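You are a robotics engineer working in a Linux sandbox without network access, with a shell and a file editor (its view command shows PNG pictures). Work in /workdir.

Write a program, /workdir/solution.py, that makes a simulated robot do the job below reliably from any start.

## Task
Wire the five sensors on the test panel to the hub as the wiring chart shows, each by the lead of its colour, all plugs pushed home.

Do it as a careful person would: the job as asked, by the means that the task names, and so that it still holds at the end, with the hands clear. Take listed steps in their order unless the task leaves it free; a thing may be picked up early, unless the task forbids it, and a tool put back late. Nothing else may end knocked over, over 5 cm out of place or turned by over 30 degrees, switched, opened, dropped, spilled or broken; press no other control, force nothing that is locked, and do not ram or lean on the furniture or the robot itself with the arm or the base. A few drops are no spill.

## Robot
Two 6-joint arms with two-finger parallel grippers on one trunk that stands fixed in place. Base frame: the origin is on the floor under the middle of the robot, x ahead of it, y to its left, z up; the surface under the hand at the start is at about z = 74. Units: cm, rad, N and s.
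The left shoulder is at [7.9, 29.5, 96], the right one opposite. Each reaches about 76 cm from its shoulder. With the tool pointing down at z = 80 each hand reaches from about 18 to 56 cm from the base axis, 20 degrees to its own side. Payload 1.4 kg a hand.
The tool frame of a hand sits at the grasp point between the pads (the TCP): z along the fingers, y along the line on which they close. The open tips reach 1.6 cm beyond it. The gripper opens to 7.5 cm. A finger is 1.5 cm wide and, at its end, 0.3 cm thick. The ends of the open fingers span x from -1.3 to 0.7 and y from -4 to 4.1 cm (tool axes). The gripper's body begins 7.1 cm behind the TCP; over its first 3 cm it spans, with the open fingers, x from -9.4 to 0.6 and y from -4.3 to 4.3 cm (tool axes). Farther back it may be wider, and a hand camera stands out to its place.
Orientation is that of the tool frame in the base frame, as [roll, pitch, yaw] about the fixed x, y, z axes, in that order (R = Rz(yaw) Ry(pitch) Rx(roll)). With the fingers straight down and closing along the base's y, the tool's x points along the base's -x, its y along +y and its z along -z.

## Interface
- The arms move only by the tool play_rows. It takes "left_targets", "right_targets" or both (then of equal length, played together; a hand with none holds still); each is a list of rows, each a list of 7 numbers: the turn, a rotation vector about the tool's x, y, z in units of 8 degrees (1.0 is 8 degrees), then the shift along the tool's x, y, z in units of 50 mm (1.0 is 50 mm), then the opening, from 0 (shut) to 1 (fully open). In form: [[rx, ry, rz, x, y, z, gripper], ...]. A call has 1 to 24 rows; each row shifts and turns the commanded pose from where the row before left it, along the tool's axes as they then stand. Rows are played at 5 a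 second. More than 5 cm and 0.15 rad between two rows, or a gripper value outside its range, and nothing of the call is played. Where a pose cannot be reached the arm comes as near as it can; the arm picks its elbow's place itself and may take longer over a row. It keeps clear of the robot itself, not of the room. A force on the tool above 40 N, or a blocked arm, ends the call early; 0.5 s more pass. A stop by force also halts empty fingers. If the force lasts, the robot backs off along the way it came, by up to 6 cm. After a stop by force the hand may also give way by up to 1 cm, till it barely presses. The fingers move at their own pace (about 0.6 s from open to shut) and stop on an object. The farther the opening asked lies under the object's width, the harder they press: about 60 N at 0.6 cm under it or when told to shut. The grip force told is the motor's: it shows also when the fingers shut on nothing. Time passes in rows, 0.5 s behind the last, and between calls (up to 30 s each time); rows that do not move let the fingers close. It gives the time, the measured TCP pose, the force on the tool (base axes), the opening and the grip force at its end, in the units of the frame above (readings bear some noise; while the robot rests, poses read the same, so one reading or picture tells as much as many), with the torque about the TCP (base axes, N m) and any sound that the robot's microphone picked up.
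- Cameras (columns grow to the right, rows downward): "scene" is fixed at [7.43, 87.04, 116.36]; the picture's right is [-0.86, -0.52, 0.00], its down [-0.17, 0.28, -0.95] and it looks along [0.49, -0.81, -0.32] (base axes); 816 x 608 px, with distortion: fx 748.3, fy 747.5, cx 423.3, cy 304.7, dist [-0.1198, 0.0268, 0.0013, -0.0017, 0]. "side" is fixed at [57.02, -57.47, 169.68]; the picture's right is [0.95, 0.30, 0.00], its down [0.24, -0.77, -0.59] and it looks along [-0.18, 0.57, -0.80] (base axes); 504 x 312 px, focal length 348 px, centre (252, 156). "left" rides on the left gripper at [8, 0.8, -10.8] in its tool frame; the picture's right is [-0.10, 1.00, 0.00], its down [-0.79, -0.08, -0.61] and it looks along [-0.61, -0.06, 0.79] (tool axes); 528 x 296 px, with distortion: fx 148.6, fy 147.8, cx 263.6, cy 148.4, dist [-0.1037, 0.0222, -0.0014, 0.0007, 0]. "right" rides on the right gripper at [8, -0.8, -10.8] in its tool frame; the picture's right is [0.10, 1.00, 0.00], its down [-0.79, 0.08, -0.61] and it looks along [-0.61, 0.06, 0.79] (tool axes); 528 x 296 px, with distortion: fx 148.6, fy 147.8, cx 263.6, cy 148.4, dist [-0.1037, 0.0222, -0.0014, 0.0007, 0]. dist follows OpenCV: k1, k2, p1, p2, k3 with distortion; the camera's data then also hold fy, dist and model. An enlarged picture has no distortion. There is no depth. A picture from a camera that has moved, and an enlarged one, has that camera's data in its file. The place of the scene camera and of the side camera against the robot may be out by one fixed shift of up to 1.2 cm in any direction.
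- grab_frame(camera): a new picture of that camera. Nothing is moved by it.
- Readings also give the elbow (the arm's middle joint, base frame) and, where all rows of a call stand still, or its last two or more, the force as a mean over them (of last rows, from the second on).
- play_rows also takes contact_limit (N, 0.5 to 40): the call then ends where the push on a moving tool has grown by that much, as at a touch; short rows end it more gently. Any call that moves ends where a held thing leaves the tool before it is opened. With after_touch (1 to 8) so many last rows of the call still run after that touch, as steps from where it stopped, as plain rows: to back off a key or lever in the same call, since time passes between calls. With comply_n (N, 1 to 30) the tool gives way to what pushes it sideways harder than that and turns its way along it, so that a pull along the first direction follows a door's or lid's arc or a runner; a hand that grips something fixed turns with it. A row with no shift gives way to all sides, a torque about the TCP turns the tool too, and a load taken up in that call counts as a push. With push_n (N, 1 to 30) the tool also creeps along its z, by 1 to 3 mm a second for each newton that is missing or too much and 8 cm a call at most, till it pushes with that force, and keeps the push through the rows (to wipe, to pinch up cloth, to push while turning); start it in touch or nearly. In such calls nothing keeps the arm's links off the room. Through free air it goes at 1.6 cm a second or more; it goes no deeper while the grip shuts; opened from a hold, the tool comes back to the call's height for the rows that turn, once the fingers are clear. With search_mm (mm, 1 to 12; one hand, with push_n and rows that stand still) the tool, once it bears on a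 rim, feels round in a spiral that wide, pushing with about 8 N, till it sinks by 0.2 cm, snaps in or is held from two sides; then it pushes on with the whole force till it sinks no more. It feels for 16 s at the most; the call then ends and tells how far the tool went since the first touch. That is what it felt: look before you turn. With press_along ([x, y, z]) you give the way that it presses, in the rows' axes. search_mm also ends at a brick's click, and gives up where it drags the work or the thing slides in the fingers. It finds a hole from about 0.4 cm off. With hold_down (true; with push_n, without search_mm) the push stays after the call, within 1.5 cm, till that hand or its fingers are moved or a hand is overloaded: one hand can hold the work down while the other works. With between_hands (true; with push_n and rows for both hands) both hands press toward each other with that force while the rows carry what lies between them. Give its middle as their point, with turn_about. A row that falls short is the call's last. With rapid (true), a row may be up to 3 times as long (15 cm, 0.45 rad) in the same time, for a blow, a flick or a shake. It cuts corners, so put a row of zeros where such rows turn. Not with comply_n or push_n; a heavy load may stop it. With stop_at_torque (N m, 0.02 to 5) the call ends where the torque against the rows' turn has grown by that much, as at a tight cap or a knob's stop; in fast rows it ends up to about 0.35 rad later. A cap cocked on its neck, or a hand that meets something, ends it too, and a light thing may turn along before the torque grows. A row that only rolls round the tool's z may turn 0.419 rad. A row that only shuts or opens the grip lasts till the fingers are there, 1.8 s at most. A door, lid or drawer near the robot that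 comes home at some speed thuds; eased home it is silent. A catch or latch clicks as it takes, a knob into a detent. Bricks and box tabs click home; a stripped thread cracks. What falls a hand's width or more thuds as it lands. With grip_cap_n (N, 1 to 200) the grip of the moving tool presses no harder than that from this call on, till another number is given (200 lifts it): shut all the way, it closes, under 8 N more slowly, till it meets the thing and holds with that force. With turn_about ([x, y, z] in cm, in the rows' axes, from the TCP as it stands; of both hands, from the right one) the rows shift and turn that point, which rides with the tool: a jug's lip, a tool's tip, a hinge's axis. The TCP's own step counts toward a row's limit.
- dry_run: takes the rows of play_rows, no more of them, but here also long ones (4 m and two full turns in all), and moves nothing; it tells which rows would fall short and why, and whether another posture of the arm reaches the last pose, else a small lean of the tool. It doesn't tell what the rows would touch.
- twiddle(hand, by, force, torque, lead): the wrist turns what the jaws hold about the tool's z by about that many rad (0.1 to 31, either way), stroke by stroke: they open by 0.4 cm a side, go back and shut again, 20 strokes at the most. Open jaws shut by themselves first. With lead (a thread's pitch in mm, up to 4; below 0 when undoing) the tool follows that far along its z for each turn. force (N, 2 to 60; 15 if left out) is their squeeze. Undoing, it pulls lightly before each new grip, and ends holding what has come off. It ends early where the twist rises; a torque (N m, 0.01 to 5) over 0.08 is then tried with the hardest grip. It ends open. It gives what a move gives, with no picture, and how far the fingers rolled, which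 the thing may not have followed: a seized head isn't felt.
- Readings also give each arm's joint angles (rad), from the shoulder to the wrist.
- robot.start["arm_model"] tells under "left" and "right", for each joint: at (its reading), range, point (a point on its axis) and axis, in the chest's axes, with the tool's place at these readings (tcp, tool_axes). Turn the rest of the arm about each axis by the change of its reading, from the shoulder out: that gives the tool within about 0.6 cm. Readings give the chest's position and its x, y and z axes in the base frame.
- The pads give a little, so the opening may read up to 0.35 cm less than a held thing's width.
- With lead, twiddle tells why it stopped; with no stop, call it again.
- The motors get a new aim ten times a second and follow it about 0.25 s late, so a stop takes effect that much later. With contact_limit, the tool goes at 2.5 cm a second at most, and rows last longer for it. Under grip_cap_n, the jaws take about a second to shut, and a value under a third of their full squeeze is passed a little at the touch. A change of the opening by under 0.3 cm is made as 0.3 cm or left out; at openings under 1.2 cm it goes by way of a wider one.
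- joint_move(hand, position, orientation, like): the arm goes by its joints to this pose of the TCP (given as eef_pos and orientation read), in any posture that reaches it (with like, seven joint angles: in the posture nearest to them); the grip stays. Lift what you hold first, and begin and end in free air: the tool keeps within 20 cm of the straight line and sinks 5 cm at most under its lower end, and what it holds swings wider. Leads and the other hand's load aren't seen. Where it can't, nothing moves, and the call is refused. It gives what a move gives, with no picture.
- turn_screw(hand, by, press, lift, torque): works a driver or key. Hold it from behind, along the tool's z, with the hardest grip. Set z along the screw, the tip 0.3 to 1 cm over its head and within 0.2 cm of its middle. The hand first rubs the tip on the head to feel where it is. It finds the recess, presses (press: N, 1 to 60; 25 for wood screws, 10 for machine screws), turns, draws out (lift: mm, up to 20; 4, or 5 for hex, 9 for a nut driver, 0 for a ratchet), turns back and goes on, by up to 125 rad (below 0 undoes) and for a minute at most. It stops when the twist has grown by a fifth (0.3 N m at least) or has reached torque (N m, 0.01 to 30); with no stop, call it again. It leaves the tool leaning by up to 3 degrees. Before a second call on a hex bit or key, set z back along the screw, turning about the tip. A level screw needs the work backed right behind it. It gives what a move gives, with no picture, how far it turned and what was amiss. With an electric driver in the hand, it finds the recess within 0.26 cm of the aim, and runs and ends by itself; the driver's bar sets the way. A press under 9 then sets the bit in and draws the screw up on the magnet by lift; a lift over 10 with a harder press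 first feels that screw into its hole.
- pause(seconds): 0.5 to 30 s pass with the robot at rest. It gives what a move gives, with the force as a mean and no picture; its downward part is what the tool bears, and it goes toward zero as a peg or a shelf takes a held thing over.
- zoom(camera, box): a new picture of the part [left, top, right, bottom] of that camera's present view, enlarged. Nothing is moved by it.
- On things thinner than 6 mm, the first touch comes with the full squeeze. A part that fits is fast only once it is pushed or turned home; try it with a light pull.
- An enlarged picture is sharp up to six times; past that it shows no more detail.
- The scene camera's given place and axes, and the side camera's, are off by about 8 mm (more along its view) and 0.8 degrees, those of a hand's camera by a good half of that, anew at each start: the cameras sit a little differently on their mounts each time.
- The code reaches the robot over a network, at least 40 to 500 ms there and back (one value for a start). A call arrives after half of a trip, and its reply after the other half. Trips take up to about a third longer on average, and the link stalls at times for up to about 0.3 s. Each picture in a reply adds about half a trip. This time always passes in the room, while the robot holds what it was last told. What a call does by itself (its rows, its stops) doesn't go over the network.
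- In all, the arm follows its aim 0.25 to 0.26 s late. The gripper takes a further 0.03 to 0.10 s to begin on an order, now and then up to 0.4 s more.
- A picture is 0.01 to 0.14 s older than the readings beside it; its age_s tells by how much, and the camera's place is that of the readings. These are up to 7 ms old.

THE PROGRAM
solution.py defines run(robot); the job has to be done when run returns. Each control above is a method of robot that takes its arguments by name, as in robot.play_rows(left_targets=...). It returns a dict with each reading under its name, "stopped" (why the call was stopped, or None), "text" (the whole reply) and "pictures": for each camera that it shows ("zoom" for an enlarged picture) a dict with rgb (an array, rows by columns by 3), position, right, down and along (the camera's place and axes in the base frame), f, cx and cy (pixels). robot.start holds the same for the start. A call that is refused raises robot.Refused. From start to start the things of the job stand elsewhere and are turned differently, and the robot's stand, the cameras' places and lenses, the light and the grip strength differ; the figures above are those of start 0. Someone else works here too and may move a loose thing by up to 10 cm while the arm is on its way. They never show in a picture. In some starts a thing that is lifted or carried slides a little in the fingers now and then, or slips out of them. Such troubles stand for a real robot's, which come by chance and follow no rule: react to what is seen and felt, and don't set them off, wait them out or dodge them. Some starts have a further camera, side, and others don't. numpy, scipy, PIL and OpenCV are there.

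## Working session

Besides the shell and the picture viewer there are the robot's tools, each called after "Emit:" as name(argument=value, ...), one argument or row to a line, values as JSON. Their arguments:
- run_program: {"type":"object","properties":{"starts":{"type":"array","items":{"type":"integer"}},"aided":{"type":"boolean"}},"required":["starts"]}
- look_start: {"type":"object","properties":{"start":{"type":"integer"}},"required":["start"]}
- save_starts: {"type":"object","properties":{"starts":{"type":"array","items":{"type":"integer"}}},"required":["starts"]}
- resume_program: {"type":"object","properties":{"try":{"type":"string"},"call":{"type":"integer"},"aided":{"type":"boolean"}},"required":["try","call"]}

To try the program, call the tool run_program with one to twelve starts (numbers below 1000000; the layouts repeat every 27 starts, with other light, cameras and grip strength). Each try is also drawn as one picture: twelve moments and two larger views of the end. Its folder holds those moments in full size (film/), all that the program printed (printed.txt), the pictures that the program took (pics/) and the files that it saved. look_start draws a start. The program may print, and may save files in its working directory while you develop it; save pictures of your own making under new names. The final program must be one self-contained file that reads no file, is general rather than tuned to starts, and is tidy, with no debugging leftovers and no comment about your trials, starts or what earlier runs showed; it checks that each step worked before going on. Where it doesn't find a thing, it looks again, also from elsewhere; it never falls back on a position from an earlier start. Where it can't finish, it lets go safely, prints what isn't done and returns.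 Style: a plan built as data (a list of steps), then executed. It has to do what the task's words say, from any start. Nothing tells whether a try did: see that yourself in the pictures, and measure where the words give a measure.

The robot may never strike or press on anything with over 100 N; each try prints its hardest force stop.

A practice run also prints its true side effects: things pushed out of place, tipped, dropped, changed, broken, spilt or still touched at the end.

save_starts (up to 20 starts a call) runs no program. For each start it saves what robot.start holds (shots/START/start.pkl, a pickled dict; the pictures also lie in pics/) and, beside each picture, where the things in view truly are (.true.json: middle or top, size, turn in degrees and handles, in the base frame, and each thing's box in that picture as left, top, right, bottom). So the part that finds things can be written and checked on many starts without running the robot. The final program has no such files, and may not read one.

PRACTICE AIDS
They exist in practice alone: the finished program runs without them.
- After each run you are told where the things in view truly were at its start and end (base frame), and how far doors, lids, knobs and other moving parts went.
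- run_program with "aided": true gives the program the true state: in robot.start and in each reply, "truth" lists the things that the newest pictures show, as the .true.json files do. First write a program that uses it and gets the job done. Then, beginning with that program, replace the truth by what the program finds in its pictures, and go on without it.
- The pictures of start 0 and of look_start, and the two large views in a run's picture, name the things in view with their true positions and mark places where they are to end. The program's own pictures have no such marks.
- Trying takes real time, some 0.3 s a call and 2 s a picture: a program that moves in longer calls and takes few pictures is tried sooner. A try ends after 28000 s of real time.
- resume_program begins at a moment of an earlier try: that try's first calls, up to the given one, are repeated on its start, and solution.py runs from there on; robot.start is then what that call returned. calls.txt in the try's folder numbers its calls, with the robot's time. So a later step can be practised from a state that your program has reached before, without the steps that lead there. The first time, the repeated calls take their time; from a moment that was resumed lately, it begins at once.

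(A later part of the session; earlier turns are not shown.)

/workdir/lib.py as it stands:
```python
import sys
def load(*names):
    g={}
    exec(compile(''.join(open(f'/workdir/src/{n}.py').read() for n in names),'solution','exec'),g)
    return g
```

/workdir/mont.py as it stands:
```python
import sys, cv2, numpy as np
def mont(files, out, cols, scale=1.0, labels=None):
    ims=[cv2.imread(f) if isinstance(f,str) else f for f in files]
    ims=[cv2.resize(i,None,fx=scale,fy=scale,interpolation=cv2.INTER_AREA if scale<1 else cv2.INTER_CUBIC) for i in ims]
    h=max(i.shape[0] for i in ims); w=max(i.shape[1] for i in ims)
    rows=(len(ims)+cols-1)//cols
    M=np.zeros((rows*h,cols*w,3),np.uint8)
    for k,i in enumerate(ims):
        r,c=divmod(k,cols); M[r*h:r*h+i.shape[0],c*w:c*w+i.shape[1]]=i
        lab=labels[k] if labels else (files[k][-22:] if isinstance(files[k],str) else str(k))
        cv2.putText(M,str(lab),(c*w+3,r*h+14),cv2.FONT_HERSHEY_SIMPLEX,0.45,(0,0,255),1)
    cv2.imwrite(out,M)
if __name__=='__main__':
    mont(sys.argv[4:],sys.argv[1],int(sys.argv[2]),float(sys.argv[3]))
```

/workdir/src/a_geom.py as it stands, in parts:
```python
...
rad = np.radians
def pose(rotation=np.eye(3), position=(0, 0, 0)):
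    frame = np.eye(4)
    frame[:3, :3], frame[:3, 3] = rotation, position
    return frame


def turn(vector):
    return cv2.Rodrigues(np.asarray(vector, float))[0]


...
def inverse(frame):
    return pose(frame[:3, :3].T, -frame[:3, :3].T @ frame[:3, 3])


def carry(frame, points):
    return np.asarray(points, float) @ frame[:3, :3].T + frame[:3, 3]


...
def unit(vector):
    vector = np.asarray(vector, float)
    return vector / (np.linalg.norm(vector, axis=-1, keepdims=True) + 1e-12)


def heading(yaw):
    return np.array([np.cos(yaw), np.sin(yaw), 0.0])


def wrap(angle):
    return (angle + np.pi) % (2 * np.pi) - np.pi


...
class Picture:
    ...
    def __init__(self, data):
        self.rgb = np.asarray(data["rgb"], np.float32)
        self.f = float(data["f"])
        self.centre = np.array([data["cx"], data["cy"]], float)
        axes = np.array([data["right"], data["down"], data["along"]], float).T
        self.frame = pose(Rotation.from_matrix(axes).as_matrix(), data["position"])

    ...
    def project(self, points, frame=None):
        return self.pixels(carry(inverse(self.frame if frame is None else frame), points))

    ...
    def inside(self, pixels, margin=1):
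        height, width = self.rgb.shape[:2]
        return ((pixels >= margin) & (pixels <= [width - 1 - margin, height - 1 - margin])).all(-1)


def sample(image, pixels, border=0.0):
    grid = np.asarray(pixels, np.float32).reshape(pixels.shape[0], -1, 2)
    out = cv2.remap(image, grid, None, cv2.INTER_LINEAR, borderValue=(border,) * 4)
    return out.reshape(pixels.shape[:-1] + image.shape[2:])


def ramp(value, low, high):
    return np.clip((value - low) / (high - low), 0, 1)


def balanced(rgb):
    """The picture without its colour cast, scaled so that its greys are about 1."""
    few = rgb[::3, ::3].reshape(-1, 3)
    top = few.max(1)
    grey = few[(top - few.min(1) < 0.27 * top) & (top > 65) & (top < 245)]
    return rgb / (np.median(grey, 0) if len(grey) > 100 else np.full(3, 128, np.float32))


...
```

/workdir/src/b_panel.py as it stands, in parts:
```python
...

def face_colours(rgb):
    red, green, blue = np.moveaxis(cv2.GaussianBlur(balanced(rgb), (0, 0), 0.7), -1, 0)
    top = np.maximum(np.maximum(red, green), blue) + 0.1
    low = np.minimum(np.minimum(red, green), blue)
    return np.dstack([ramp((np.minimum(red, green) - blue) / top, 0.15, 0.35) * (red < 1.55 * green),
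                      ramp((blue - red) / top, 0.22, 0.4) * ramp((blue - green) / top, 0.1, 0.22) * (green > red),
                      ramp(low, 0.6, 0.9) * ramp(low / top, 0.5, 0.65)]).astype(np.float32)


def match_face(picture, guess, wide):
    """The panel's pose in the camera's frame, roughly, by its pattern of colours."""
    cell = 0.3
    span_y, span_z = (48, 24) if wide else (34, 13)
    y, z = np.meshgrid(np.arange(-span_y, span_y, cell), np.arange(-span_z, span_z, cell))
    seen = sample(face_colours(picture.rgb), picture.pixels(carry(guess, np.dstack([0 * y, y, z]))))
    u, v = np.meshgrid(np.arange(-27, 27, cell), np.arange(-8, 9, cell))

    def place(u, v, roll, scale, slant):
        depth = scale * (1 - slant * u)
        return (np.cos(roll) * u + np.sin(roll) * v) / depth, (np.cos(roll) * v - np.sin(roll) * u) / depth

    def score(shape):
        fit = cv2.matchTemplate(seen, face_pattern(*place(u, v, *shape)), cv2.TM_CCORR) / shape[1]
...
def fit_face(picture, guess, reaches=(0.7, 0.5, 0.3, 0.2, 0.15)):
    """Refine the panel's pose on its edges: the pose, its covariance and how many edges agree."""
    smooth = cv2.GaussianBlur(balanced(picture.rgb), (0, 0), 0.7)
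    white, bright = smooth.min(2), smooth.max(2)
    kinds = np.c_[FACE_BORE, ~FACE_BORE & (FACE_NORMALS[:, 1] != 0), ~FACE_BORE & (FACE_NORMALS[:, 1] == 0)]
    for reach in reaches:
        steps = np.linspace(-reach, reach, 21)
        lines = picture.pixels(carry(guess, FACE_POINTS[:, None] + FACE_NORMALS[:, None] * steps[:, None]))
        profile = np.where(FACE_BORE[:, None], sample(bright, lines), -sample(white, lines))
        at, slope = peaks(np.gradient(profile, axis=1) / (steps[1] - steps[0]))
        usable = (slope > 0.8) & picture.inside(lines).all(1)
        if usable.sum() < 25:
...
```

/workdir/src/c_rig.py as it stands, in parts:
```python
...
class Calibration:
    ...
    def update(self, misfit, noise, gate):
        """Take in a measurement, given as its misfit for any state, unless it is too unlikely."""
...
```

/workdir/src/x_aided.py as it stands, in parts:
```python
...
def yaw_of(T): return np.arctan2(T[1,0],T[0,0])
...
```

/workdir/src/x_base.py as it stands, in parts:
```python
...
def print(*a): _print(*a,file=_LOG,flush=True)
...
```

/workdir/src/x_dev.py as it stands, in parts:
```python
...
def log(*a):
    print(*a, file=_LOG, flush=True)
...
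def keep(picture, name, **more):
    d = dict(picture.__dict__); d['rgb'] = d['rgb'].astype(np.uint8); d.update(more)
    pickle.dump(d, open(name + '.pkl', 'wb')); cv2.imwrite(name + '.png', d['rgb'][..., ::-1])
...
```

View /workdir/tmp/a.png

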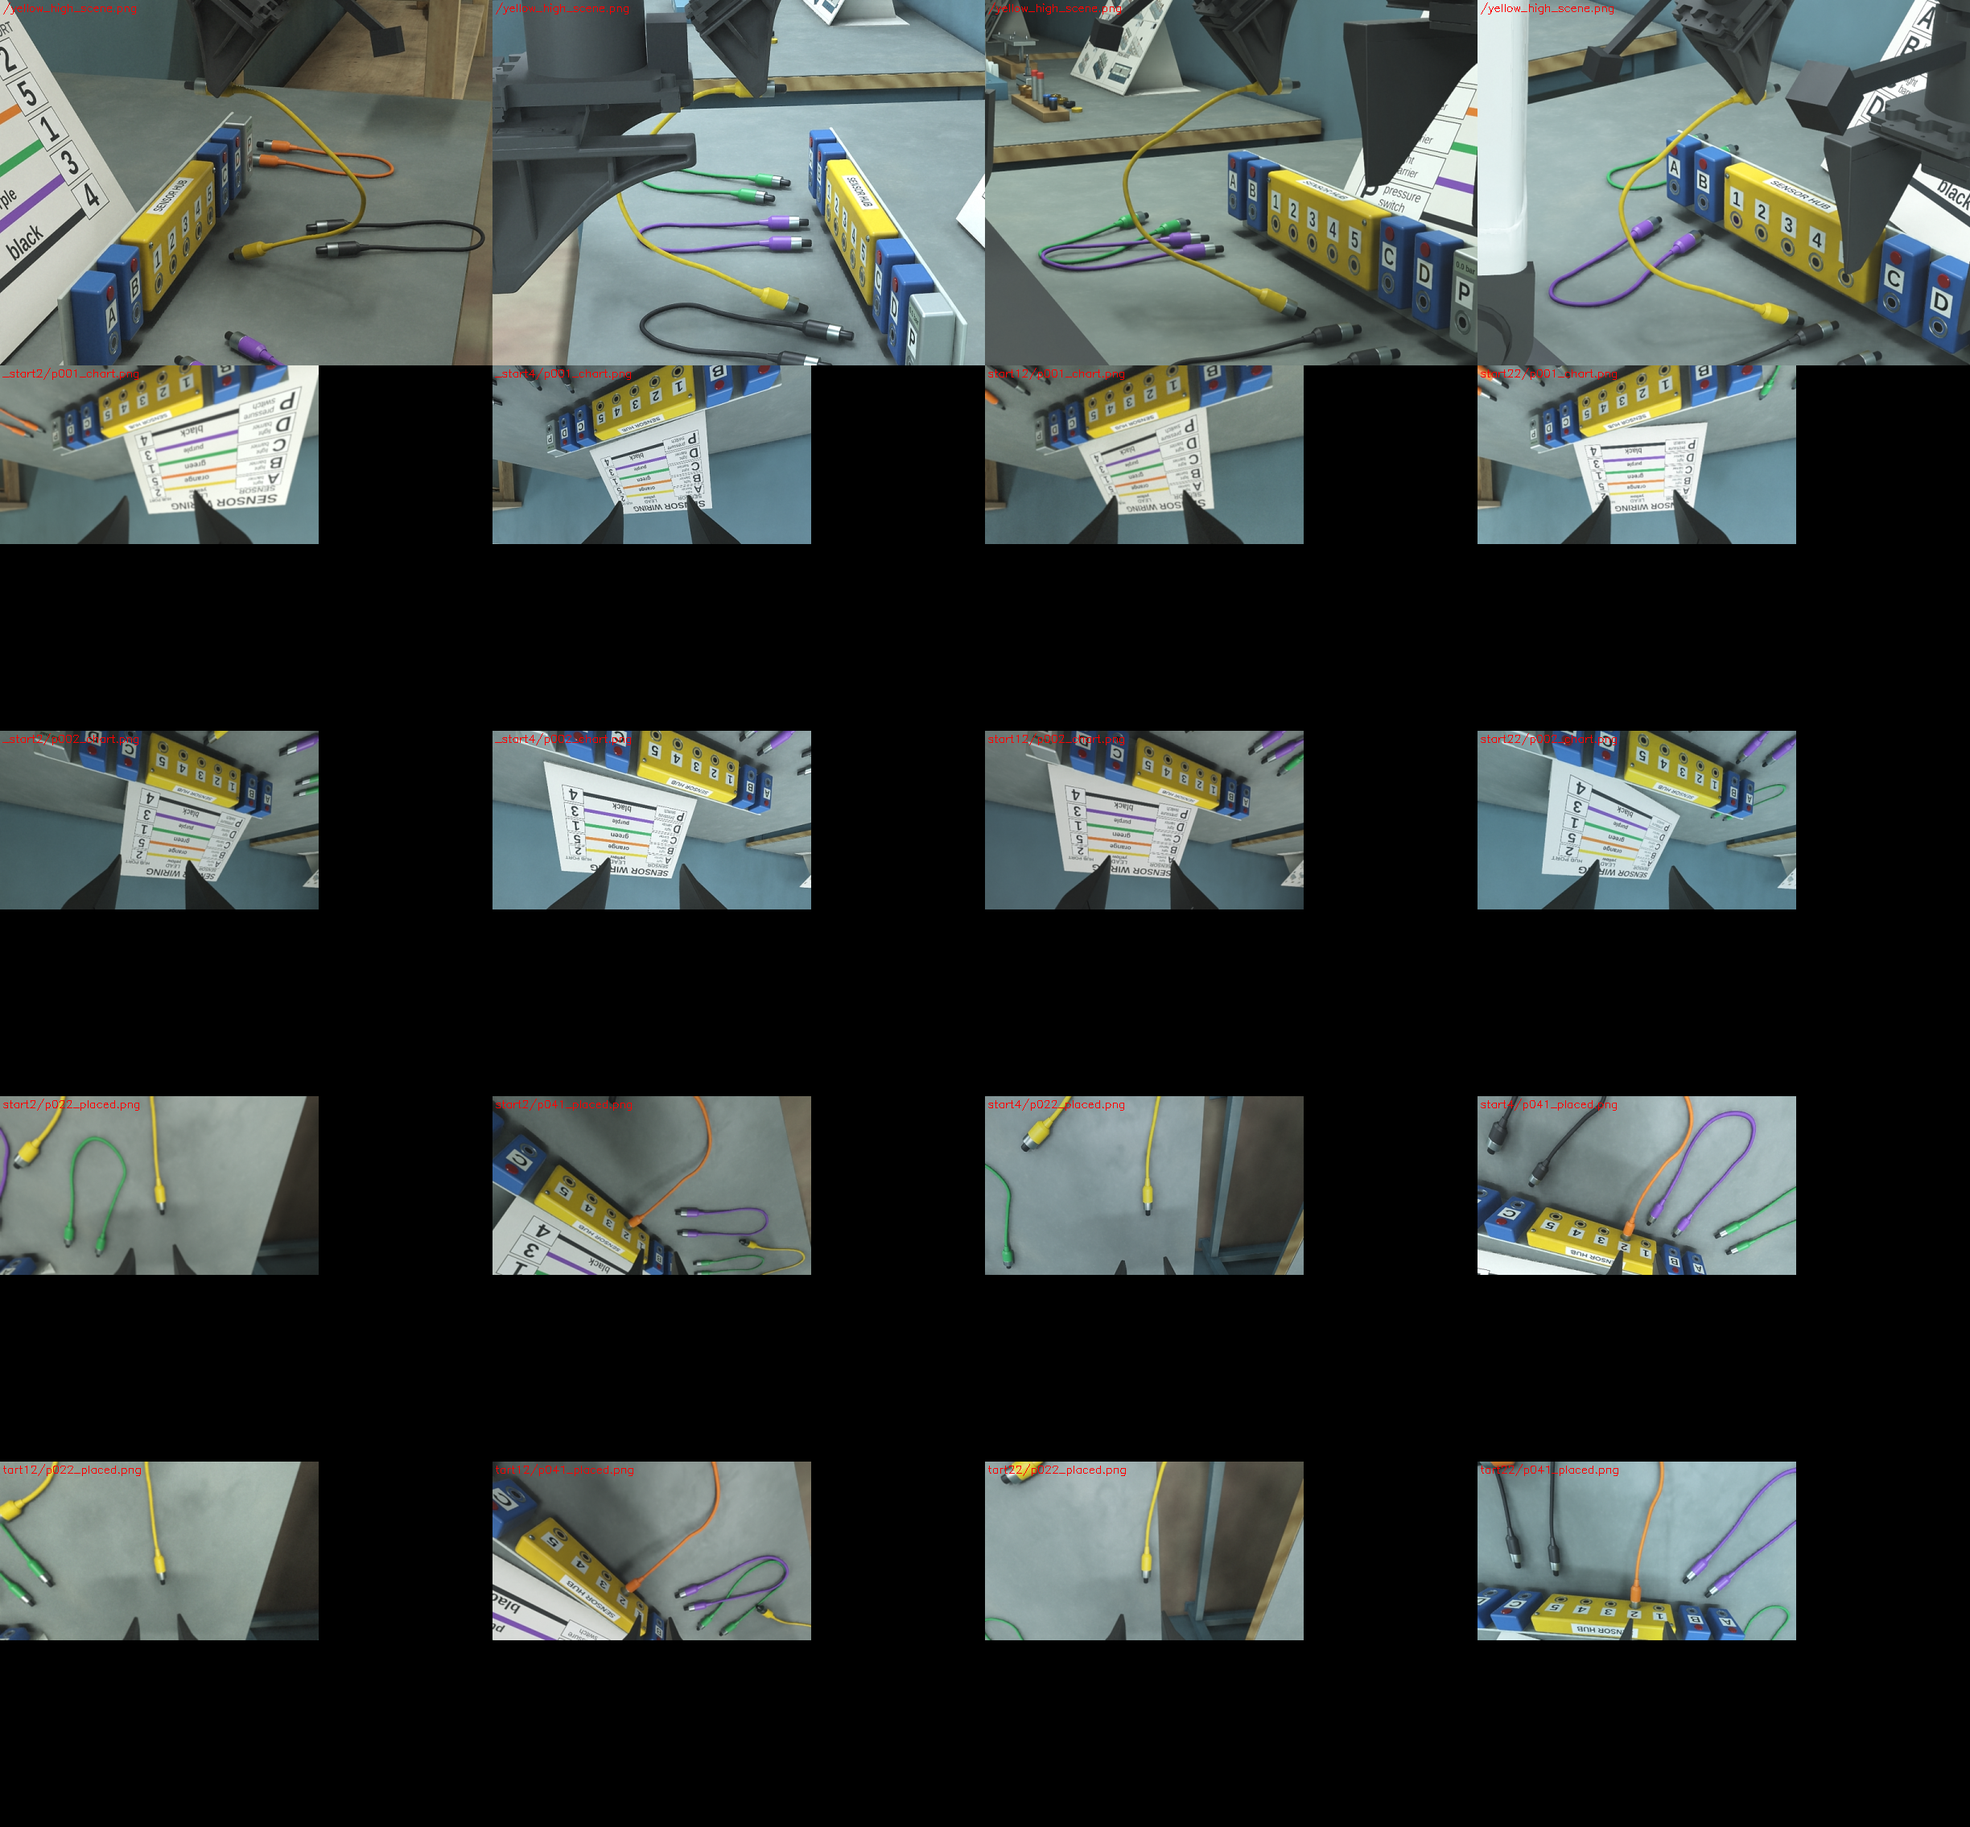

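```bash
cd /workdir; awk '/== yellow/,/held over/' runs/014_start7/out.txt | sed -n '8,22p' | cut -c1-170; echo; for s in 5 7; do tail -22 runs/014_start$s/out.txt | head -19| cut -c1-210; done; grep -h -A0 -E "tips|sight" runs/014_start7/out.txt | head -10; python3 mont.py tmp/a.png 4 0.75 runs/014_start{5,7}/p03[6-9]*.png
```

```text
   held up [-0.11  0.83 -0.48] yaw 1.9913850365280554 tilt 89 gap 1.38
  [66 t=84.7 play_rows l n=6 ] [46.83, -7.51, 93.88] F=[0.2, 0.2, -0.2] gap=1.38  
   held high [ 0.91 -0.41  1.86] yaw 1.4492915470389451 tilt 92 gap 1.38
high [([-6.3, -1.2, 16.8], 1), ([-5.1, -6.3, -2.9], -90)]
  [69 t=86.8 play_rows l n=5 ] [41.99, -0.4, 97.01] F=[-2.6, 2.2, -1.9] gap=1.38  
   held wave [-2.15  2.64 -4.37] yaw 1.714940772297166 tilt 88 gap 1.38
  [71 t=88.5 play_rows l n=7 ] [42.37, -9.49, 95.08] F=[-0.6, 0.7, 0.4] gap=1.38  ["left hand out of reach, approached as far as the arm can: row 4 (row 4: the arm can't 
   held wave [ 0.7  -0.42  1.96] yaw 2.0438256098851557 tilt 91 gap 1.38
  [73 t=90.4 play_rows l n=5 ] [41.77, -0.05, 95.43] F=[-0.6, 1.2, -1.0] gap=1.38  
   held wave [-0.99  1.32 -1.74] yaw 1.648218503078313 tilt 89 gap 1.38
  [75 t=94.5 play_rows l n=17 ] [38.16, 47.46, 94.17] F=[0.1, 0.2, -1.0] gap=1.38  
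   held over [-1.08  0.59 -0.34] yaw 2.020896998044887 tilt 89 gap 1.38

   held over [ 0.15 -0.61 -0.35] yaw -2.8926119357870266 tilt 90 gap 1.38
  [108 t=128.3 play_rows r n=8 ] [47.44, 1.03, 78.35] F=[-0.3, -0.3, -0.3] gap=1.38  
   held app [ 0.16 -0.67 -0.33] yaw -1.8380364118935084 tilt 91 gap 1.38
   sight True err [-4.09  0.32  0.01]
  [110 t=129.5 play_rows r n=2 ] [48.59, 0.82, 78.17] F=[-2.5, -1.8, -0.3] gap=1.38  
   held app [ 0.17 -0.69 -0.05] yaw -2.4694308514768633 tilt 90 gap 1.38
   sight True err [-2.96  0.1  -0.2 ]
  [112 t=130.7 play_rows r n=2 ] [49.57, 0.72, 78.17] F=[-2.2, -1.7, 0.6] gap=1.38  
   held app [ 0.11 -0.74 -0.15] yaw -2.3794631334993577 tilt 89 gap 1.38
   sight True err [-2.02  0.06 -0.24]
   held mouth [ 0.15 -0.77 -0.13] yaw -2.410921264678164 tilt 89 gap 1.38
  [115 t=132.7 play_rows r n=5 ] [49.72, 0.72, 77.87] F=[-5.2, -0.2, 0.9] gap=1.38  
   held in [ 0.02 -0.76 -0.13] yaw -2.100581567796475 tilt 87 gap 1.38
   in [-1.9   0.08 -0.77]
  [117 t=137.7 play_rows r n=21 ] [49.72, 0.72, 77.88] F=[-4.7, 1.0, 0.3] gap=1.38  
   pushed False [-1.89  0.08 -0.78]
   held home [ 0.03 -0.75 -0.24] yaw -1.1612279892159374 tilt 86 gap 1.38
  [119 t=139.0 play_rows r n=2 ] [51.57, 0.77, 78.55] F=[-1.43, 0.03, 0.3] gap=2.38  
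  [120 t=140.2 play_rows r n=3 ] [51.25, 0.69, 83.89] F=[-0.6, -0.1, -0.5] gap=2.38  
   held over [-0.83  0.94 -0.93] yaw 1.182068128101024 tilt 88 gap 1.38
  [108 t=131.4 play_rows r n=8 ] [47.62, -3.58, 78.77] F=[0.3, 0.2, 1.0] gap=1.38  
   held app [-0.94  0.76 -0.87] yaw 0.7662323826602258 tilt 88 gap 1.38
   sight True err [-3.73  0.24  0.09]
  [110 t=132.7 play_rows r n=2 ] [48.41, -4.07, 78.49] F=[0.2, -0.3, 0.8] gap=1.38  
   held app [-0.89  0.77 -0.55] yaw 0.2758166273095579 tilt 88 gap 1.38
   sight True err [-2.96 -0.23 -0.23]
  [112 t=133.9 play_rows r n=2 ] [49.67, -3.72, 78.74] F=[-2.4, -1.1, -0.1] gap=1.38  
   held app [-0.96  0.82 -0.53] yaw 0.4812531246425915 tilt 88 gap 1.38
   sight True err [-1.71  0.15  0.05]
   held mouth [-0.94  0.79 -0.51] yaw 0.5075079825238538 tilt 88 gap 1.38
  [115 t=135.9 play_rows r n=5 ] [50.33, -3.85, 78.35] F=[-3.3, 0.2, 0.8] gap=1.38  
   held in [-1.02  0.95 -0.57] yaw 0.6083246566161458 tilt 86 gap 1.38
   in [-1.09  0.06 -0.51]
  [117 t=140.9 play_rows r n=21 ] [50.33, -3.89, 78.38] F=[-0.8, -0.1, 0.0] gap=1.38  
   pushed False [-1.1   0.04 -0.49]
   held home [-1.   0.9 -0.6] yaw 1.2486605748039998 tilt 86 gap 1.38
  [119 t=142.3 play_rows r n=2 ] [50.78, -3.9, 78.52] F=[-1.09, -0.21, 0.59] gap=2.38  
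  [120 t=143.7 play_rows r n=4 ] [50.67, -3.95, 84.07] F=[0.2, 0.0, -0.6] gap=2.38  
tips True [-0.12 -0.59 -0.2 ]
--
tips True [ 0.26 -0.23 -0.24]
--
sight True [55.87 -7.01 78.22  0.02] [-0.   -0.54 -0.53 -2.41  0.72 -0.82]
--
sight True [55.45 -7.88 78.15 -0.01] [-0.   -0.39 -0.64 -2.87 -0.44 -1.88]
--
sight True [55.55 -7.76 78.26 -0.01] [-0.02 -0.77 -0.47 -3.16 -0.45 -2.06]
--
```

View /workdir/tmp/a.png

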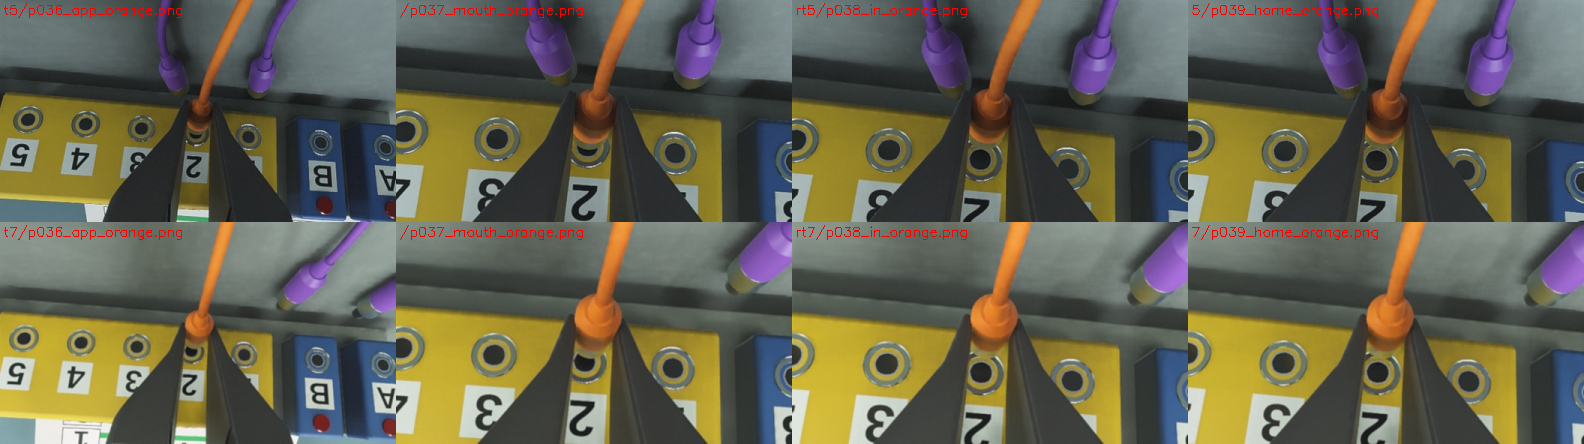

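```bash
cd /workdir; cat > data.py <<'E'
import glob,pickle,numpy as np,cv2,re
def pics(g,pattern):
    for f in sorted(glob.glob(pattern)):
        d=pickle.load(open(f,'rb')); p=g['Picture'].__new__(g['Picture']); p.__dict__.update(d); p.rgb=p.rgb.astype(np.float32); p.file=f; yield p
E
python3 - <<'E'
from lib import load
g=load('a_geom','b_panel','c_rig'); globals().update(g)
from data import *
from mont import mont
ims=[]
for p in list(pics(g,'runs/014_start12/p*survey_orange.pkl'))+list(pics(g,'runs/014_start22/p*survey_orange.pkl')):
    t=[t for t in p.truth if t['name']=='orange plug'][0]; a=rad(t['yaw']+90)
    u,v=np.meshgrid(np.arange(-5,4,1/70),np.arange(-1.8,1.8,1/70))
    P=np.array(t['centre'])*[1,1,0]+[0,0,p.table+.75]+u[...,None]*heading(a)+v[...,None]*heading(a+np.pi/2)
    im=np.clip(sample(p.rgb,p.project(P))*1.3,0,255).astype(np.uint8)[...,::-1].copy()
    for k in range(0,630,35): cv2.line(im,(k,0),(k,8 if k%70 else 16),(0,0,255))
    ims.append(im)
mont(ims,'tmp/a.png',2)
# colour statistics from held plugs and pre views
import collections
st=collections.defaultdict(list)
for p in pics(g,'runs/01[34]_start*/p*_pre_*.pkl'):
    b=balanced(p.rgb); c=p.file.split('_')[-1][:-4]
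    for t in p.truth:
        if 'plug' in t['name']:
            c=t['name'].split()[0]
            px=p.project(np.array(t['centre'])-heading(rad(t['yaw']+90))*0.9)
            if p.inside(px,20):
                w=b[int(px[1])-15:int(px[1])+16,int(px[0])-15:int(px[0])+16].reshape(-1,3)
                hsv=cv2.cvtColor(w[None].astype(np.float32),cv2.COLOR_RGB2HSV)[0]
                m=hsv[:,1]>0.35 if c!='black' else hsv[:,2]<np.percentile(hsv[:,2],40)
                if m.sum()>100: st[c].append(np.median(hsv[m],0))
for c,v in st.items(): print(c,len(v),np.percentile(v,[2,10,50,90,98],axis=0).T.round(2).tolist())
E
```

```text
orange 35 [[17.12, 18.18, 20.88, 22.79, 23.83], [0.72, 0.73, 0.77, 0.78, 0.79], [1.04, 1.23, 1.58, 1.83, 2.04]]
black 37 [[24.31, 26.49, 242.88, 276.48, 291.42], [0.02, 0.03, 0.05, 0.1, 0.11], [0.28, 0.33, 0.4, 0.5, 0.68]]
yellow 64 [[42.68, 43.27, 44.76, 46.27, 46.65], [0.68, 0.72, 0.77, 0.8, 0.81], [0.97, 1.25, 1.65, 1.85, 2.0]]
purple 48 [[44.05, 201.44, 272.64, 274.6, 276.98], [0.48, 0.5, 0.53, 0.56, 0.71], [0.65, 0.93, 1.28, 1.64, 1.77]]
green 33 [[133.1, 134.99, 137.45, 139.03, 141.14], [0.53, 0.53, 0.57, 0.58, 0.59], [0.8, 0.84, 1.12, 1.47, 1.51]]
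```

View /workdir/tmp/a.png

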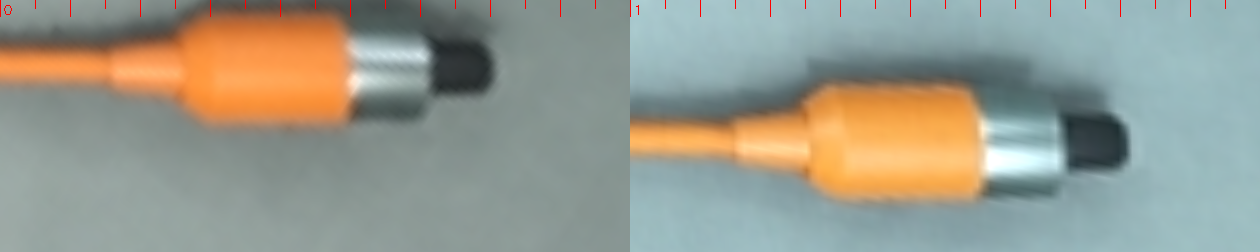

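```bash
cd /workdir; cat > src/d_plug.py <<'E'


# A plug's frame: origin in the middle of its coloured body, x toward its tip.
RADIUS, REAR, COLLAR, NOSE, TIP = 0.76, -0.9, 1.08, 2.2, 3.15
HUES = {"orange": (21, 13, 0.7), "yellow": (49, 14, 0.7), "green": (137, 25, 0.5), "purple": (277, 27, 0.48)}
COLOURS = [*HUES, "black"]


def tint(picture, colour):
    """A map that is higher by about 1 on a lead of this colour than around it."""
    if colour not in picture.tints:
        hue, saturation, value = cv2.split(cv2.cvtColor(picture.smooth, cv2.COLOR_RGB2HSV))
        if colour == "black":
            picture.tints[colour] = -np.log(value + 0.05) / 0.6 - 2 * ramp(saturation, 0.3, 0.55) * ramp(value, 0.2, 0.5)
        else:
            middle, width, full = HUES[colour]
            picture.tints[colour] = ramp(abs(hue - middle), width + 3, width - 3) * ramp(saturation, 0.3 * full, full)
    return picture.tints[colour]


def plug_spots():
    """Places (along, across, toward the viewer) on and around a plug, by part."""
    def spots(alongs, acrosses, radius=0.0):
        return np.array([[s, w, np.sqrt(max(radius ** 2 - w ** 2, 0))] for s in alongs for w in acrosses])

    return {"body": spots((-0.7, -0.2, 0.3, 0.8), (-0.5, 0, 0.5), RADIUS),
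            "left": spots((-0.7, 0, 0.7), (1.0, 1.2)), "right": spots((-0.7, 0, 0.7), (-1.0, -1.2)),
            "collar": spots((1.35, 1.9), (-0.35, 0, 0.35), RADIUS),
            "relief": spots((-1.6, -2.0, -2.4, -2.8), (0,), 0.3), "shoulders": spots((-1.9, -2.4), (-0.75, 0.75)),
            "nose": spots((2.65, 2.95), (-0.15, 0.15), 0.4), "cheeks": spots((2.9, 3.2), (-0.75, 0.75))}


PLUG_SPOTS = plug_spots()


def match_plug(picture, colour, centre, yaws, span=0.6):
    """The best match (score up to 1, pose) for a level plug near centre, with one of these yaws."""
    steps = np.arange(-span, span + 0.01, 0.2)
    places = centre + np.array([[x, y, 0] for x in steps for y in steps])
    along = np.c_[np.cos(yaws), np.sin(yaws), 0 * yaws]
    across = unit(np.cross(picture.frame[:3, 3] - centre, along))
    axes = np.stack([along, across, np.cross(along, across)], 1)
    seen = {}
    for part, spots in PLUG_SPOTS.items():
        pixels = picture.project(places[:, None, None] + spots @ axes)
        seen[part] = sample(tint(picture, "black" if part in ("nose", "cheeks") else colour), pixels).mean(2)
    pairs = [("body", "left"), ("body", "right"), ("body", "collar"), ("relief", "shoulders"), ("nose", "cheeks")]
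    score = np.mean([np.tanh(2 * (seen[part] - seen[around])) for part, around in pairs], 0)
    place, yaw = np.unravel_index(score.argmax(), score.shape)
    return score.max(), pose(turn([0, 0, yaws[yaw]]), places[place])


def find_plugs(picture, colour, height, visible):
    """All plugs of a colour that lie at this height where visible(points) holds: (score, pose), best first."""
    eye, cell = picture.frame[:3, 3], 0.2
    x, y = np.meshgrid(*[np.arange(-45, 45, cell) + eye[k] for k in (0, 1)])
    plane = np.dstack([x, y, 0 * x + height])
    pixels = picture.project(plane)
    seen = sample(tint(picture, colour), pixels)
    blob = cv2.GaussianBlur(cv2.morphologyEx(seen, cv2.MORPH_OPEN, np.ones((4, 4))), (0, 0), 2.5)
    blob -= cv2.morphologyEx(blob, cv2.MORPH_OPEN, np.ones((15, 15)))
    tops = (blob == cv2.dilate(blob, np.ones((5, 5)))) & (blob > 0.15) & picture.inside(pixels, 8)
    centres = plane[tops][np.argsort(-blob[tops])]
    matches = [match_plug(picture, colour, centre, rad(np.arange(0, 360, 12.0)), 0.8) for centre in centres[visible(centres)][:30]]
    plugs = []
    for score, plug in sorted(matches, key=lambda match: -match[0]):
        if score > 0.45 and all(np.linalg.norm(plug[:3, 3] - other[:3, 3]) > 1.4 for _, other in plugs):
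            plugs.append(match_plug(picture, colour, plug[:3, 3], yaw_of(plug) + rad(np.arange(-9, 10, 3.0)), 0.2))
    return plugs
E
python3 - <<'E'
s=open('/workdir/src/a_geom.py').read()
s=s.replace('''def wrap(angle):''','''def yaw_of(frame):
    return np.arctan2(frame[1, 0], frame[0, 0])


def wrap(angle):''')
s=s.replace('''        self.f = float(data["f"])
''','''        self.smooth, self.tints = cv2.GaussianBlur(balanced(self.rgb), (0, 0), 0.7), {}
        self.f = float(data["f"])
''')
open('/workdir/src/a_geom.py','w').write(s)
s=open('/workdir/src/b_panel.py').read()
s=s.replace('''def face_colours(rgb):
    red, green, blue = np.moveaxis(cv2.GaussianBlur(balanced(rgb), (0, 0), 0.7), -1, 0)''','''def face_colours(picture):
    red, green, blue = cv2.split(picture.smooth)''').replace('face_colours(picture.rgb)','face_colours(picture)')
s=s.replace('''    smooth = cv2.GaussianBlur(balanced(picture.rgb), (0, 0), 0.7)
    white, bright = smooth.min(2), smooth.max(2)''','''    white, bright = picture.smooth.min(2), picture.smooth.max(2)''')
open('/workdir/src/b_panel.py','w').write(s)
s=open('/workdir/data.py').read()
s=s.replace("p.file=f;","p.file=f; p.smooth=cv2.GaussianBlur(g['balanced'](p.rgb),(0,0),0.7); p.tints={};")
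open('/workdir/data.py','w').write(s)
s=open('/workdir/src/x_dev.py').read()
s=s.replace("d = dict(picture.__dict__);","d = {k: v for k, v in picture.__dict__.items() if k not in ('smooth', 'tints')};")
open('/workdir/src/x_dev.py','w').write(s)
E
cat > t_find.py <<'E'
from lib import load
g=load('a_geom','b_panel','c_rig','d_plug'); globals().update(g)
from data import *
import time,collections,sys
def through(frame,low,high,eye,points):
    e,p=carry(inverse(frame),eye),carry(inverse(frame),points)
    with np.errstate(all='ignore'): a,b=(np.array(low)-e)/(p-e),(np.array(high)-e)/(p-e)
    n,f=np.minimum(a,b).max(-1),np.maximum(a,b).min(-1)
    return (n<f)&(n<1)&(f>0)
res=collections.defaultdict(list); t0=time.time(); n=0
for p in list(pics(g,'runs/01[34]_start*/p*survey*.pkl'))[::2]:
    eye=p.frame[:3,3]
    def vis(P):
        e,q=carry(inverse(p.hand),eye),carry(inverse(p.hand),P); h=e+(q-e)*((0.6-e[0])/np.minimum(q[:,0]-e[0],-1e-3))[:,None]
        fing=(h[:,2]<1.8)&(abs(h[:,1])<p.gap/2+.6+.4*(1.5-h[:,2]))
        return ~fing&~through(p.panel,[-.2,-25.5,-1.9],[40,20.5,5.5],eye,P)&(P[:,0]>23)
    n+=1
    for c in COLOURS:
        F=find_plugs(p,c,p.table+.75,vis); T=[t for t in p.truth if t['name']==c+' plug']
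        used=set()
        for t in T:
            if t['centre'][2]>75.2: continue
            C=np.array(t['centre']); C[2]=p.table+.75
            if not(p.inside(p.project(C),40) and vis(C[None])[0]): continue
            d=[np.linalg.norm(carry(P,[.9,0,0])-C) for s,P in F]
            if d and min(d)<2.2:
                k=int(np.argmin(d)); res[c,'hit'].append((F[k][0],p.file,(np.degrees(yaw_of(F[k][1]))-t['yaw'])%180-90))
            else: res[c,'miss'].append((0,p.file,C))
        for s,P in F:
            ok=False
            for t in T:
                C=np.array(t['centre']); C=eye+(C-eye)*(p.table+.75-eye[2])/(C[2]-eye[2]); ok|=np.linalg.norm(carry(P,[.9,0,0])-C)<2.5
            if not ok: res[c,'false'].append((s,p.file,carry(inverse(p.panel),P[:3,3]).round(1),p.project(P[:3,3]).round()))
print((time.time()-t0)/n,n)
for c in COLOURS:
    h=res[c,'hit']; print(c,len(h),'score',np.percentile([x[0] for x in h],[0,5,25,50]).round(2),'yaw err',np.percentile([abs(x[2]) for x in h],[50,95,100]).round(1),'miss',len(res[c,'miss']),'false',len(res[c,'false']))
    for x in sorted(h,key=lambda x:x[0])[:2]+res[c,'miss'][:3]+sorted(res[c,'false'],key=lambda x:-x[0])[:4]: print('    ',round(float(x[0]),2),x[1][5:],*x[2:])
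E
python3 t_find.py
```

```text
0.20262055324785638 66
orange 47 score [0.89 0.95 0.96 0.96] yaw err [1. 2. 4.] miss 0 false 14
     0.89 014_start2/p023_survey_orange.pkl -1.0
     0.94 013_start3/p170_survey_orange.pkl -3.0
     0.8 013_start3/p182_survey_orange.pkl [-9.7 -6.  -3.2] [ 76. 142.]
     0.79 013_start3/p170_survey_orange.pkl [-10.2  -6.2  -3.2] [ 51. 164.]
     0.75 014_start30/p005_survey.pkl [  0.2 -29.1  -3.2] [  8. 281.]
     0.72 013_start16/p001_survey_black.pkl [  2.  -37.4  -3.2] [ 67. 240.]
yellow 44 score [0.83 0.89 0.94 0.95] yaw err [ 1.   4.9 11. ] miss 1 false 37
     0.83 013_start1/p089_survey_purple.pkl -6.999999999999986
     0.89 013_start3/p170_survey_orange.pkl 5.0
     0.0 013_start1/p070_survey_purple.pkl [46.4        -8.2        74.49061906]
     0.86 013_start1/p089_survey_purple.pkl [-4.4  3.3 -3.2] [281. 207.]
     0.85 013_start1/p070_survey_purple.pkl [-4.7 -4.9 -3.2] [179. 206.]
     0.85 013_start0/p081_survey_purple.pkl [-4.2  1.8 -3.2] [269. 190.]
     0.83 013_start0/p069_survey_purple.pkl [-4.3  2.2 -3.2] [274. 178.]
green 29 score [0.91 0.93 0.96 0.96] yaw err [1.  2.6 3. ] miss 0 false 1
     0.91 014_start5/p005_survey.pkl 0.0
     0.92 014_start5/p005_survey.pkl 3.000000000000014
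     0.59 013_start1/p089_survey_purple.pkl [-8.7 29.2 -3.2] [481. 256.]
purple 59 score [0.79 0.9  0.95 0.96] yaw err [1. 4. 6.] miss 1 false 3
     0.79 013_start1/p058_survey_yellow.pkl 1.0
     0.8 013_start1/p046_survey_yellow.pkl 4.0
     0.0 013_start3/p068_survey_purple.pkl [50.2        11.3        74.56065556]
     0.86 013_start0/p027_survey_yellow.pkl [-15.1  11.8  -3.2] [460.  39.]
     0.8 013_start3/p068_survey_purple.pkl [-5.3  4.8 -3.2] [222. 196.]
     0.49 013_start3/p014_survey_black.pkl [-9.2 10.9 -3.2] [519. 213.]
black 51 score [0.88 0.91 0.94 0.96] yaw err [2. 4. 6.] miss 1 false 1089
     0.88 013_start16/p107_survey_green.pkl 0.0
     0.89 014_start7/p023_survey_orange.pkl 2.0
     0.0 013_start16/p065_survey_yellow.pkl [53.7         1.9        74.45324249]
     1.0 013_start1/p134_survey_orange.pkl [-0.5 -5.2 -3.2] [490. 255.]
     1.0 013_start1/p134_survey_orange.pkl [-0.9 -8.6 -3.2] [462. 250.]
     1.0 013_start16/p065_survey_yellow.pkl [-12.2   9.9  -3.2] [167. 157.]
     1.0 013_start0/p069_survey_purple.pkl [-3.1  2.6 -3.2] [279. 190.]
```

```bash
cd /workdir; python3 - <<'E'
s=open('/workdir/src/d_plug.py').read()
s=s.replace('''            picture.tints[colour] = -np.log(value + 0.05) / 0.6 - 2 * ramp(saturation, 0.3, 0.55) * ramp(value, 0.2, 0.5)
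''','''            dark, grey = -np.log(value + 0.05) / 0.6, 1 - ramp(saturation, 0.2, 0.4) * ramp(value, 0.2, 0.45)
            grey = cv2.erode(grey, np.ones((3, 3))) + 1e-4
            around = cv2.GaussianBlur(dark * grey, (0, 0), 12) / cv2.GaussianBlur(grey, (0, 0), 12)
            picture.tints[colour] = grey * dark + (1 - grey) * around
''')
open('/workdir/src/d_plug.py','w').write(s)
s=open('/workdir/t_find.py').read()
s=s.replace("if not ok: res[c,'false'].append((s,p.file,","if not ok: crop=p.project(P[:3,3]).astype(int); im=cv2.copyMakeBorder(p.rgb[...,::-1].astype(np.uint8),60,60,60,60,0); q=p.project(carry(P,[3.15,0,0])).astype(int); cv2.line(im,tuple(crop+60),tuple(q+60),(0,0,255)); crops.append((s,c,im[crop[1]:crop[1]+120,crop[0]:crop[0]+120])); res[c,'false'].append((s,p.file,")
s=s.replace("res=coll","crops=[]; res=coll").replace("+sorted(res[c,'false'],key=lambda x:-x[0])[:4]","")
s+='''
from mont import mont
sel=[]
for c in COLOURS: sel+=sorted([x for x in crops if x[1]==c],key=lambda x:-x[0])[:(26 if c=='black' else 8)]
mont([x[2] for x in sel],'tmp/a.png',12,1.0,['%.2f %s'%(x[0],x[1][:3]) for x in sel])
'''
open('/workdir/t_find.py','w').write(s)
E
python3 t_find.py
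```

```text
0.2211665673689409 66
orange 47 score [0.89 0.95 0.96 0.96] yaw err [1. 2. 4.] miss 0 false 12
     0.89 014_start2/p023_survey_orange.pkl -1.0
     0.94 013_start3/p170_survey_orange.pkl -3.0
yellow 45 score [0.63 0.88 0.93 0.95] yaw err [ 1.  3. 11.] miss 0 false 45
     0.63 013_start1/p089_survey_purple.pkl -7.000000000000028
     0.81 013_start1/p070_survey_purple.pkl -3.0000000000000284
green 29 score [0.91 0.93 0.96 0.96] yaw err [1.  2.6 3. ] miss 0 false 2
     0.91 014_start5/p005_survey.pkl 0.0
     0.92 014_start5/p005_survey.pkl 3.000000000000014
purple 59 score [0.71 0.87 0.94 0.96] yaw err [ 1.   4.1 12. ] miss 1 false 3
     0.71 013_start1/p046_survey_yellow.pkl 9.999999999999972
     0.77 013_start1/p058_survey_yellow.pkl -2.0
     0.0 013_start3/p068_survey_purple.pkl [50.2        11.3        74.56065556]
black 52 score [0.68 0.9  0.94 0.96] yaw err [2. 4. 6.] miss 0 false 604
     0.68 013_start16/p065_survey_yellow.pkl -3.0
     0.87 013_start16/p107_survey_green.pkl 0.0
```

View /workdir/tmp/a.png

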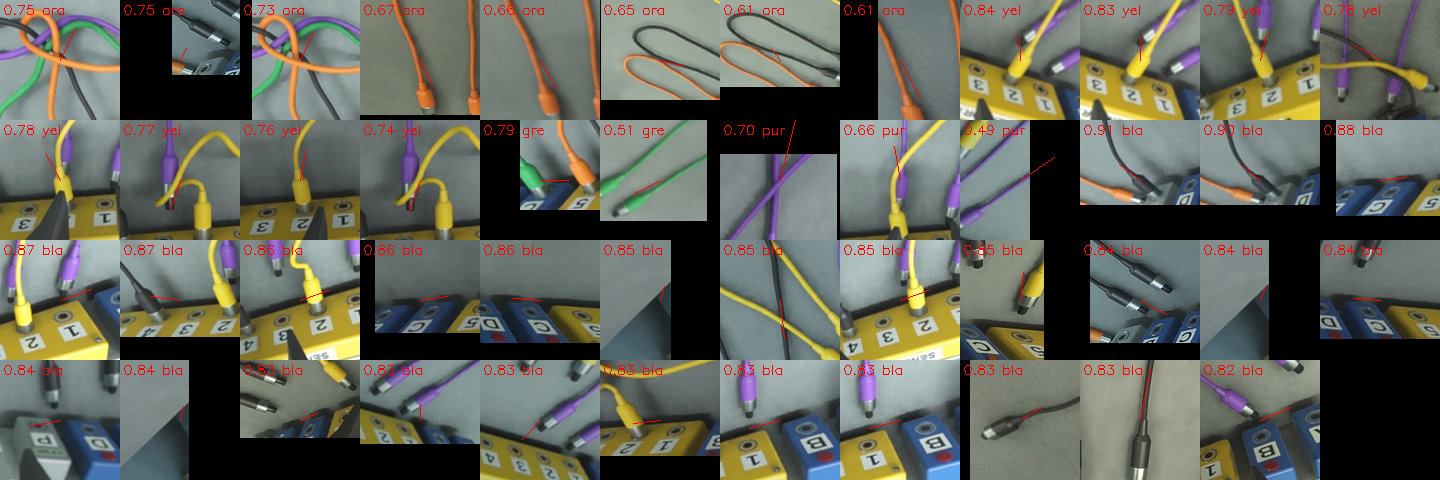

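```bash
cd /workdir; python3 - <<'E'
s=open('/workdir/src/d_plug.py').read()
a=s.index('def plug_spots'); b=s.index('def find_plugs')
s=s[:a]+'''def spots(alongs, acrosses, radius=0.0):
    """Places (along, across, toward the viewer) on or beside a plug."""
    return np.array([[s, w, np.sqrt(max(radius ** 2 - w ** 2, 0))] for s in alongs for w in acrosses])


COLOURED = [spots((-0.7, -0.2, 0.3, 0.8), (w,), RADIUS) for w in (-0.52, 0, 0.52)] + [spots((-1.6, -2.0, -2.4), (0,), 0.3)]
UNCOLOURED = [spots((-0.7, 0, 0.7), (1.0, 1.15)), spots((-0.7, 0, 0.7), (-1.0, -1.15)),
              spots((-2.0, -2.4), (-0.72, 0.72)), spots((1.35, 1.9), (-0.3, 0, 0.3), RADIUS)]
SNOUT = [spots((2.65, 2.95), (-0.15, 0.15), 0.4), spots((2.9, 3.2), (-0.7, 0.7))]


def match_plug(picture, colour, centre, yaws, span):
    """The best match (score up to 1, pose) for a level plug near centre, with one of these yaws."""
    steps = np.linspace(-span, span, int(max(5, span * 10 + 1)))
    places = centre + np.array([[x, y, 0] for x in steps for y in steps])
    along = np.c_[np.cos(yaws), np.sin(yaws), 0 * yaws]
    across = unit(np.cross(picture.frame[:3, 3] - centre, along))
    axes = np.stack([along, across, np.cross(along, across)], 1)

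    def seen(parts, colour):
        return [sample(tint(picture, colour), picture.project(places[:, None, None] + part @ axes), np.nan) for part in parts]

    inner, outer, (nose, cheeks) = seen(COLOURED, colour), seen(UNCOLOURED, colour), seen(SNOUT, "black")
    low = np.minimum(outer[0].mean(2), outer[1].mean(2))[..., None]
    contrast = np.maximum(np.mean(inner[:3], (0, 3))[..., None] - low, 0.7)
    faults = [ramp((part - low) / contrast, 0.75, 0.35).mean(2) for part in inner]
    faults += [ramp((part - low) / contrast, 0.3, 0.75).mean(2) for part in outer]
    faults.append(ramp(nose.mean(2) - cheeks.mean(2), 0.6, 0) * ramp(across[:, 0] * 0 + 1 - abs(along @ unit(picture.frame[:3, 3] - centre)), 0.1, 0.4))
    score = np.nan_to_num(1 - np.sum(faults, 0) / 3 - 0.02 * np.mean([part.mean(2) for part in outer], 0) + 0.02 * np.mean(inner[:3], (0, 3)))
    place, yaw = np.unravel_index(score.argmax(), score.shape)
    return score.max(), pose(turn([0, 0, yaws[yaw]]), places[place])


'''+s[b:]
s=s.replace('''        if score > 0.45 and all(np.linalg.norm(plug[:3, 3] - other[:3, 3]) > 1.4 for _, other in plugs):
            plugs.append(match_plug(picture, colour, plug[:3, 3], yaw_of(plug) + rad(np.arange(-9, 10, 3.0)), 0.2))
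    return plugs''','''        if score > 0.4 and all(np.linalg.norm(plug[:3, 3] - other[:3, 3]) > 1.4 for _, other in plugs):
            plugs.append(match_plug(picture, colour, plug[:3, 3], yaw_of(plug) + rad(np.arange(-9, 10, 3.0)), 0.2))
    return sorted([match for match in plugs if match[0] > 0.55], key=lambda match: -match[0])''')
open('/workdir/src/d_plug.py','w').write(s)
E
python3 t_find.py
```

```text
0.2358618216081099 66
orange 47 score [0.88 1.02 1.02 1.02] yaw err [1. 3. 4.] miss 0 false 0
     0.88 014_start2/p023_survey_orange.pkl -4.0
     1.02 013_start3/p170_survey_orange.pkl -3.0
yellow 44 score [0.74 0.88 1.01 1.02] yaw err [ 2.  4. 11.] miss 1 false 2
     0.74 013_start1/p070_survey_purple.pkl -2.842170943040401e-14
     0.82 013_start3/p170_survey_orange.pkl 1.9999999999999716
     0.0 013_start1/p089_survey_purple.pkl [49.1        -9.1        74.37817333]
green 29 score [0.76 0.87 1.02 1.02] yaw err [1. 3. 3.] miss 0 false 0
     0.76 014_start5/p005_survey.pkl 0.0
     0.76 014_start5/p005_survey.pkl 3.000000000000014
purple 57 score [0.68 0.9  1.02 1.02] yaw err [ 2.  5. 12.] miss 3 false 0
     0.68 013_start3/p040_survey_yellow.pkl 2.9999999999999716
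     0.71 013_start0/p053_survey_purple.pkl -12.000000000000028
     0.0 013_start1/p046_survey_yellow.pkl [44.4         2.5        74.49061906]
     0.0 013_start1/p058_survey_yellow.pkl [44.4         2.5        74.49061906]
     0.0 013_start3/p068_survey_purple.pkl [50.2        11.3        74.56065556]
black 50 score [0.65 0.69 0.78 0.83] yaw err [3. 6. 7.] miss 2 false 17
     0.65 014_start4/p023_survey_orange.pkl 2.0
     0.68 014_start4/p009_survey.pkl -1.0
     0.0 013_start16/p065_survey_yellow.pkl [53.7         1.9        74.45324249]
     0.0 013_start16/p107_survey_green.pkl [50.4       -3.3       74.3810289]
```

View /workdir/tmp/a.png

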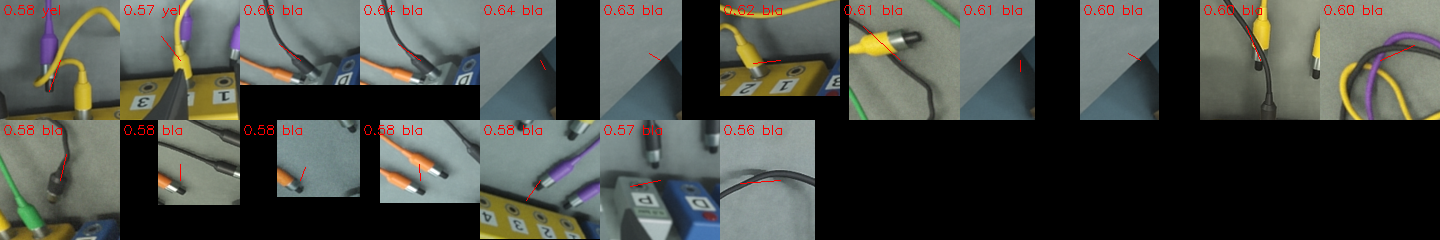

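```bash
cd /workdir; cat > t_black.py <<'E'
from lib import load
g=load('a_geom','b_panel','c_rig','d_plug'); globals().update(g)
from data import *
from mont import mont
ims=[]
for p in list(pics(g,'runs/01[34]_start*/p*survey*.pkl'))[::2]:
    for t in p.truth:
        if t['name']=='black plug' and t['centre'][2]<75.2:
            C=np.array(t['centre']); C[2]=p.table+.75
            if not p.inside(p.project(C),40): continue
            s,P=match_plug(p,'black',C-0.9*heading(rad(t['yaw']+90)),rad(t['yaw']+90+np.arange(-6,7,3.)),1.4)
            u,v=np.meshgrid(np.arange(-3.5,4,.05),np.arange(-1.6,1.6,.05))
            im=sample(p.smooth,p.project(carry(P,np.dstack([u,v,0*u+.2]))))
            ims.append((s,np.clip(im*160,0,255).astype(np.uint8)[...,::-1]))
ims.sort(key=lambda x:x[0])
mont([i[1] for i in ims[:48]],'tmp/a.png',8,1.0,['%.2f'%i[0] for i in ims])
E
python3 t_black.py
```

```text
(no output)
```

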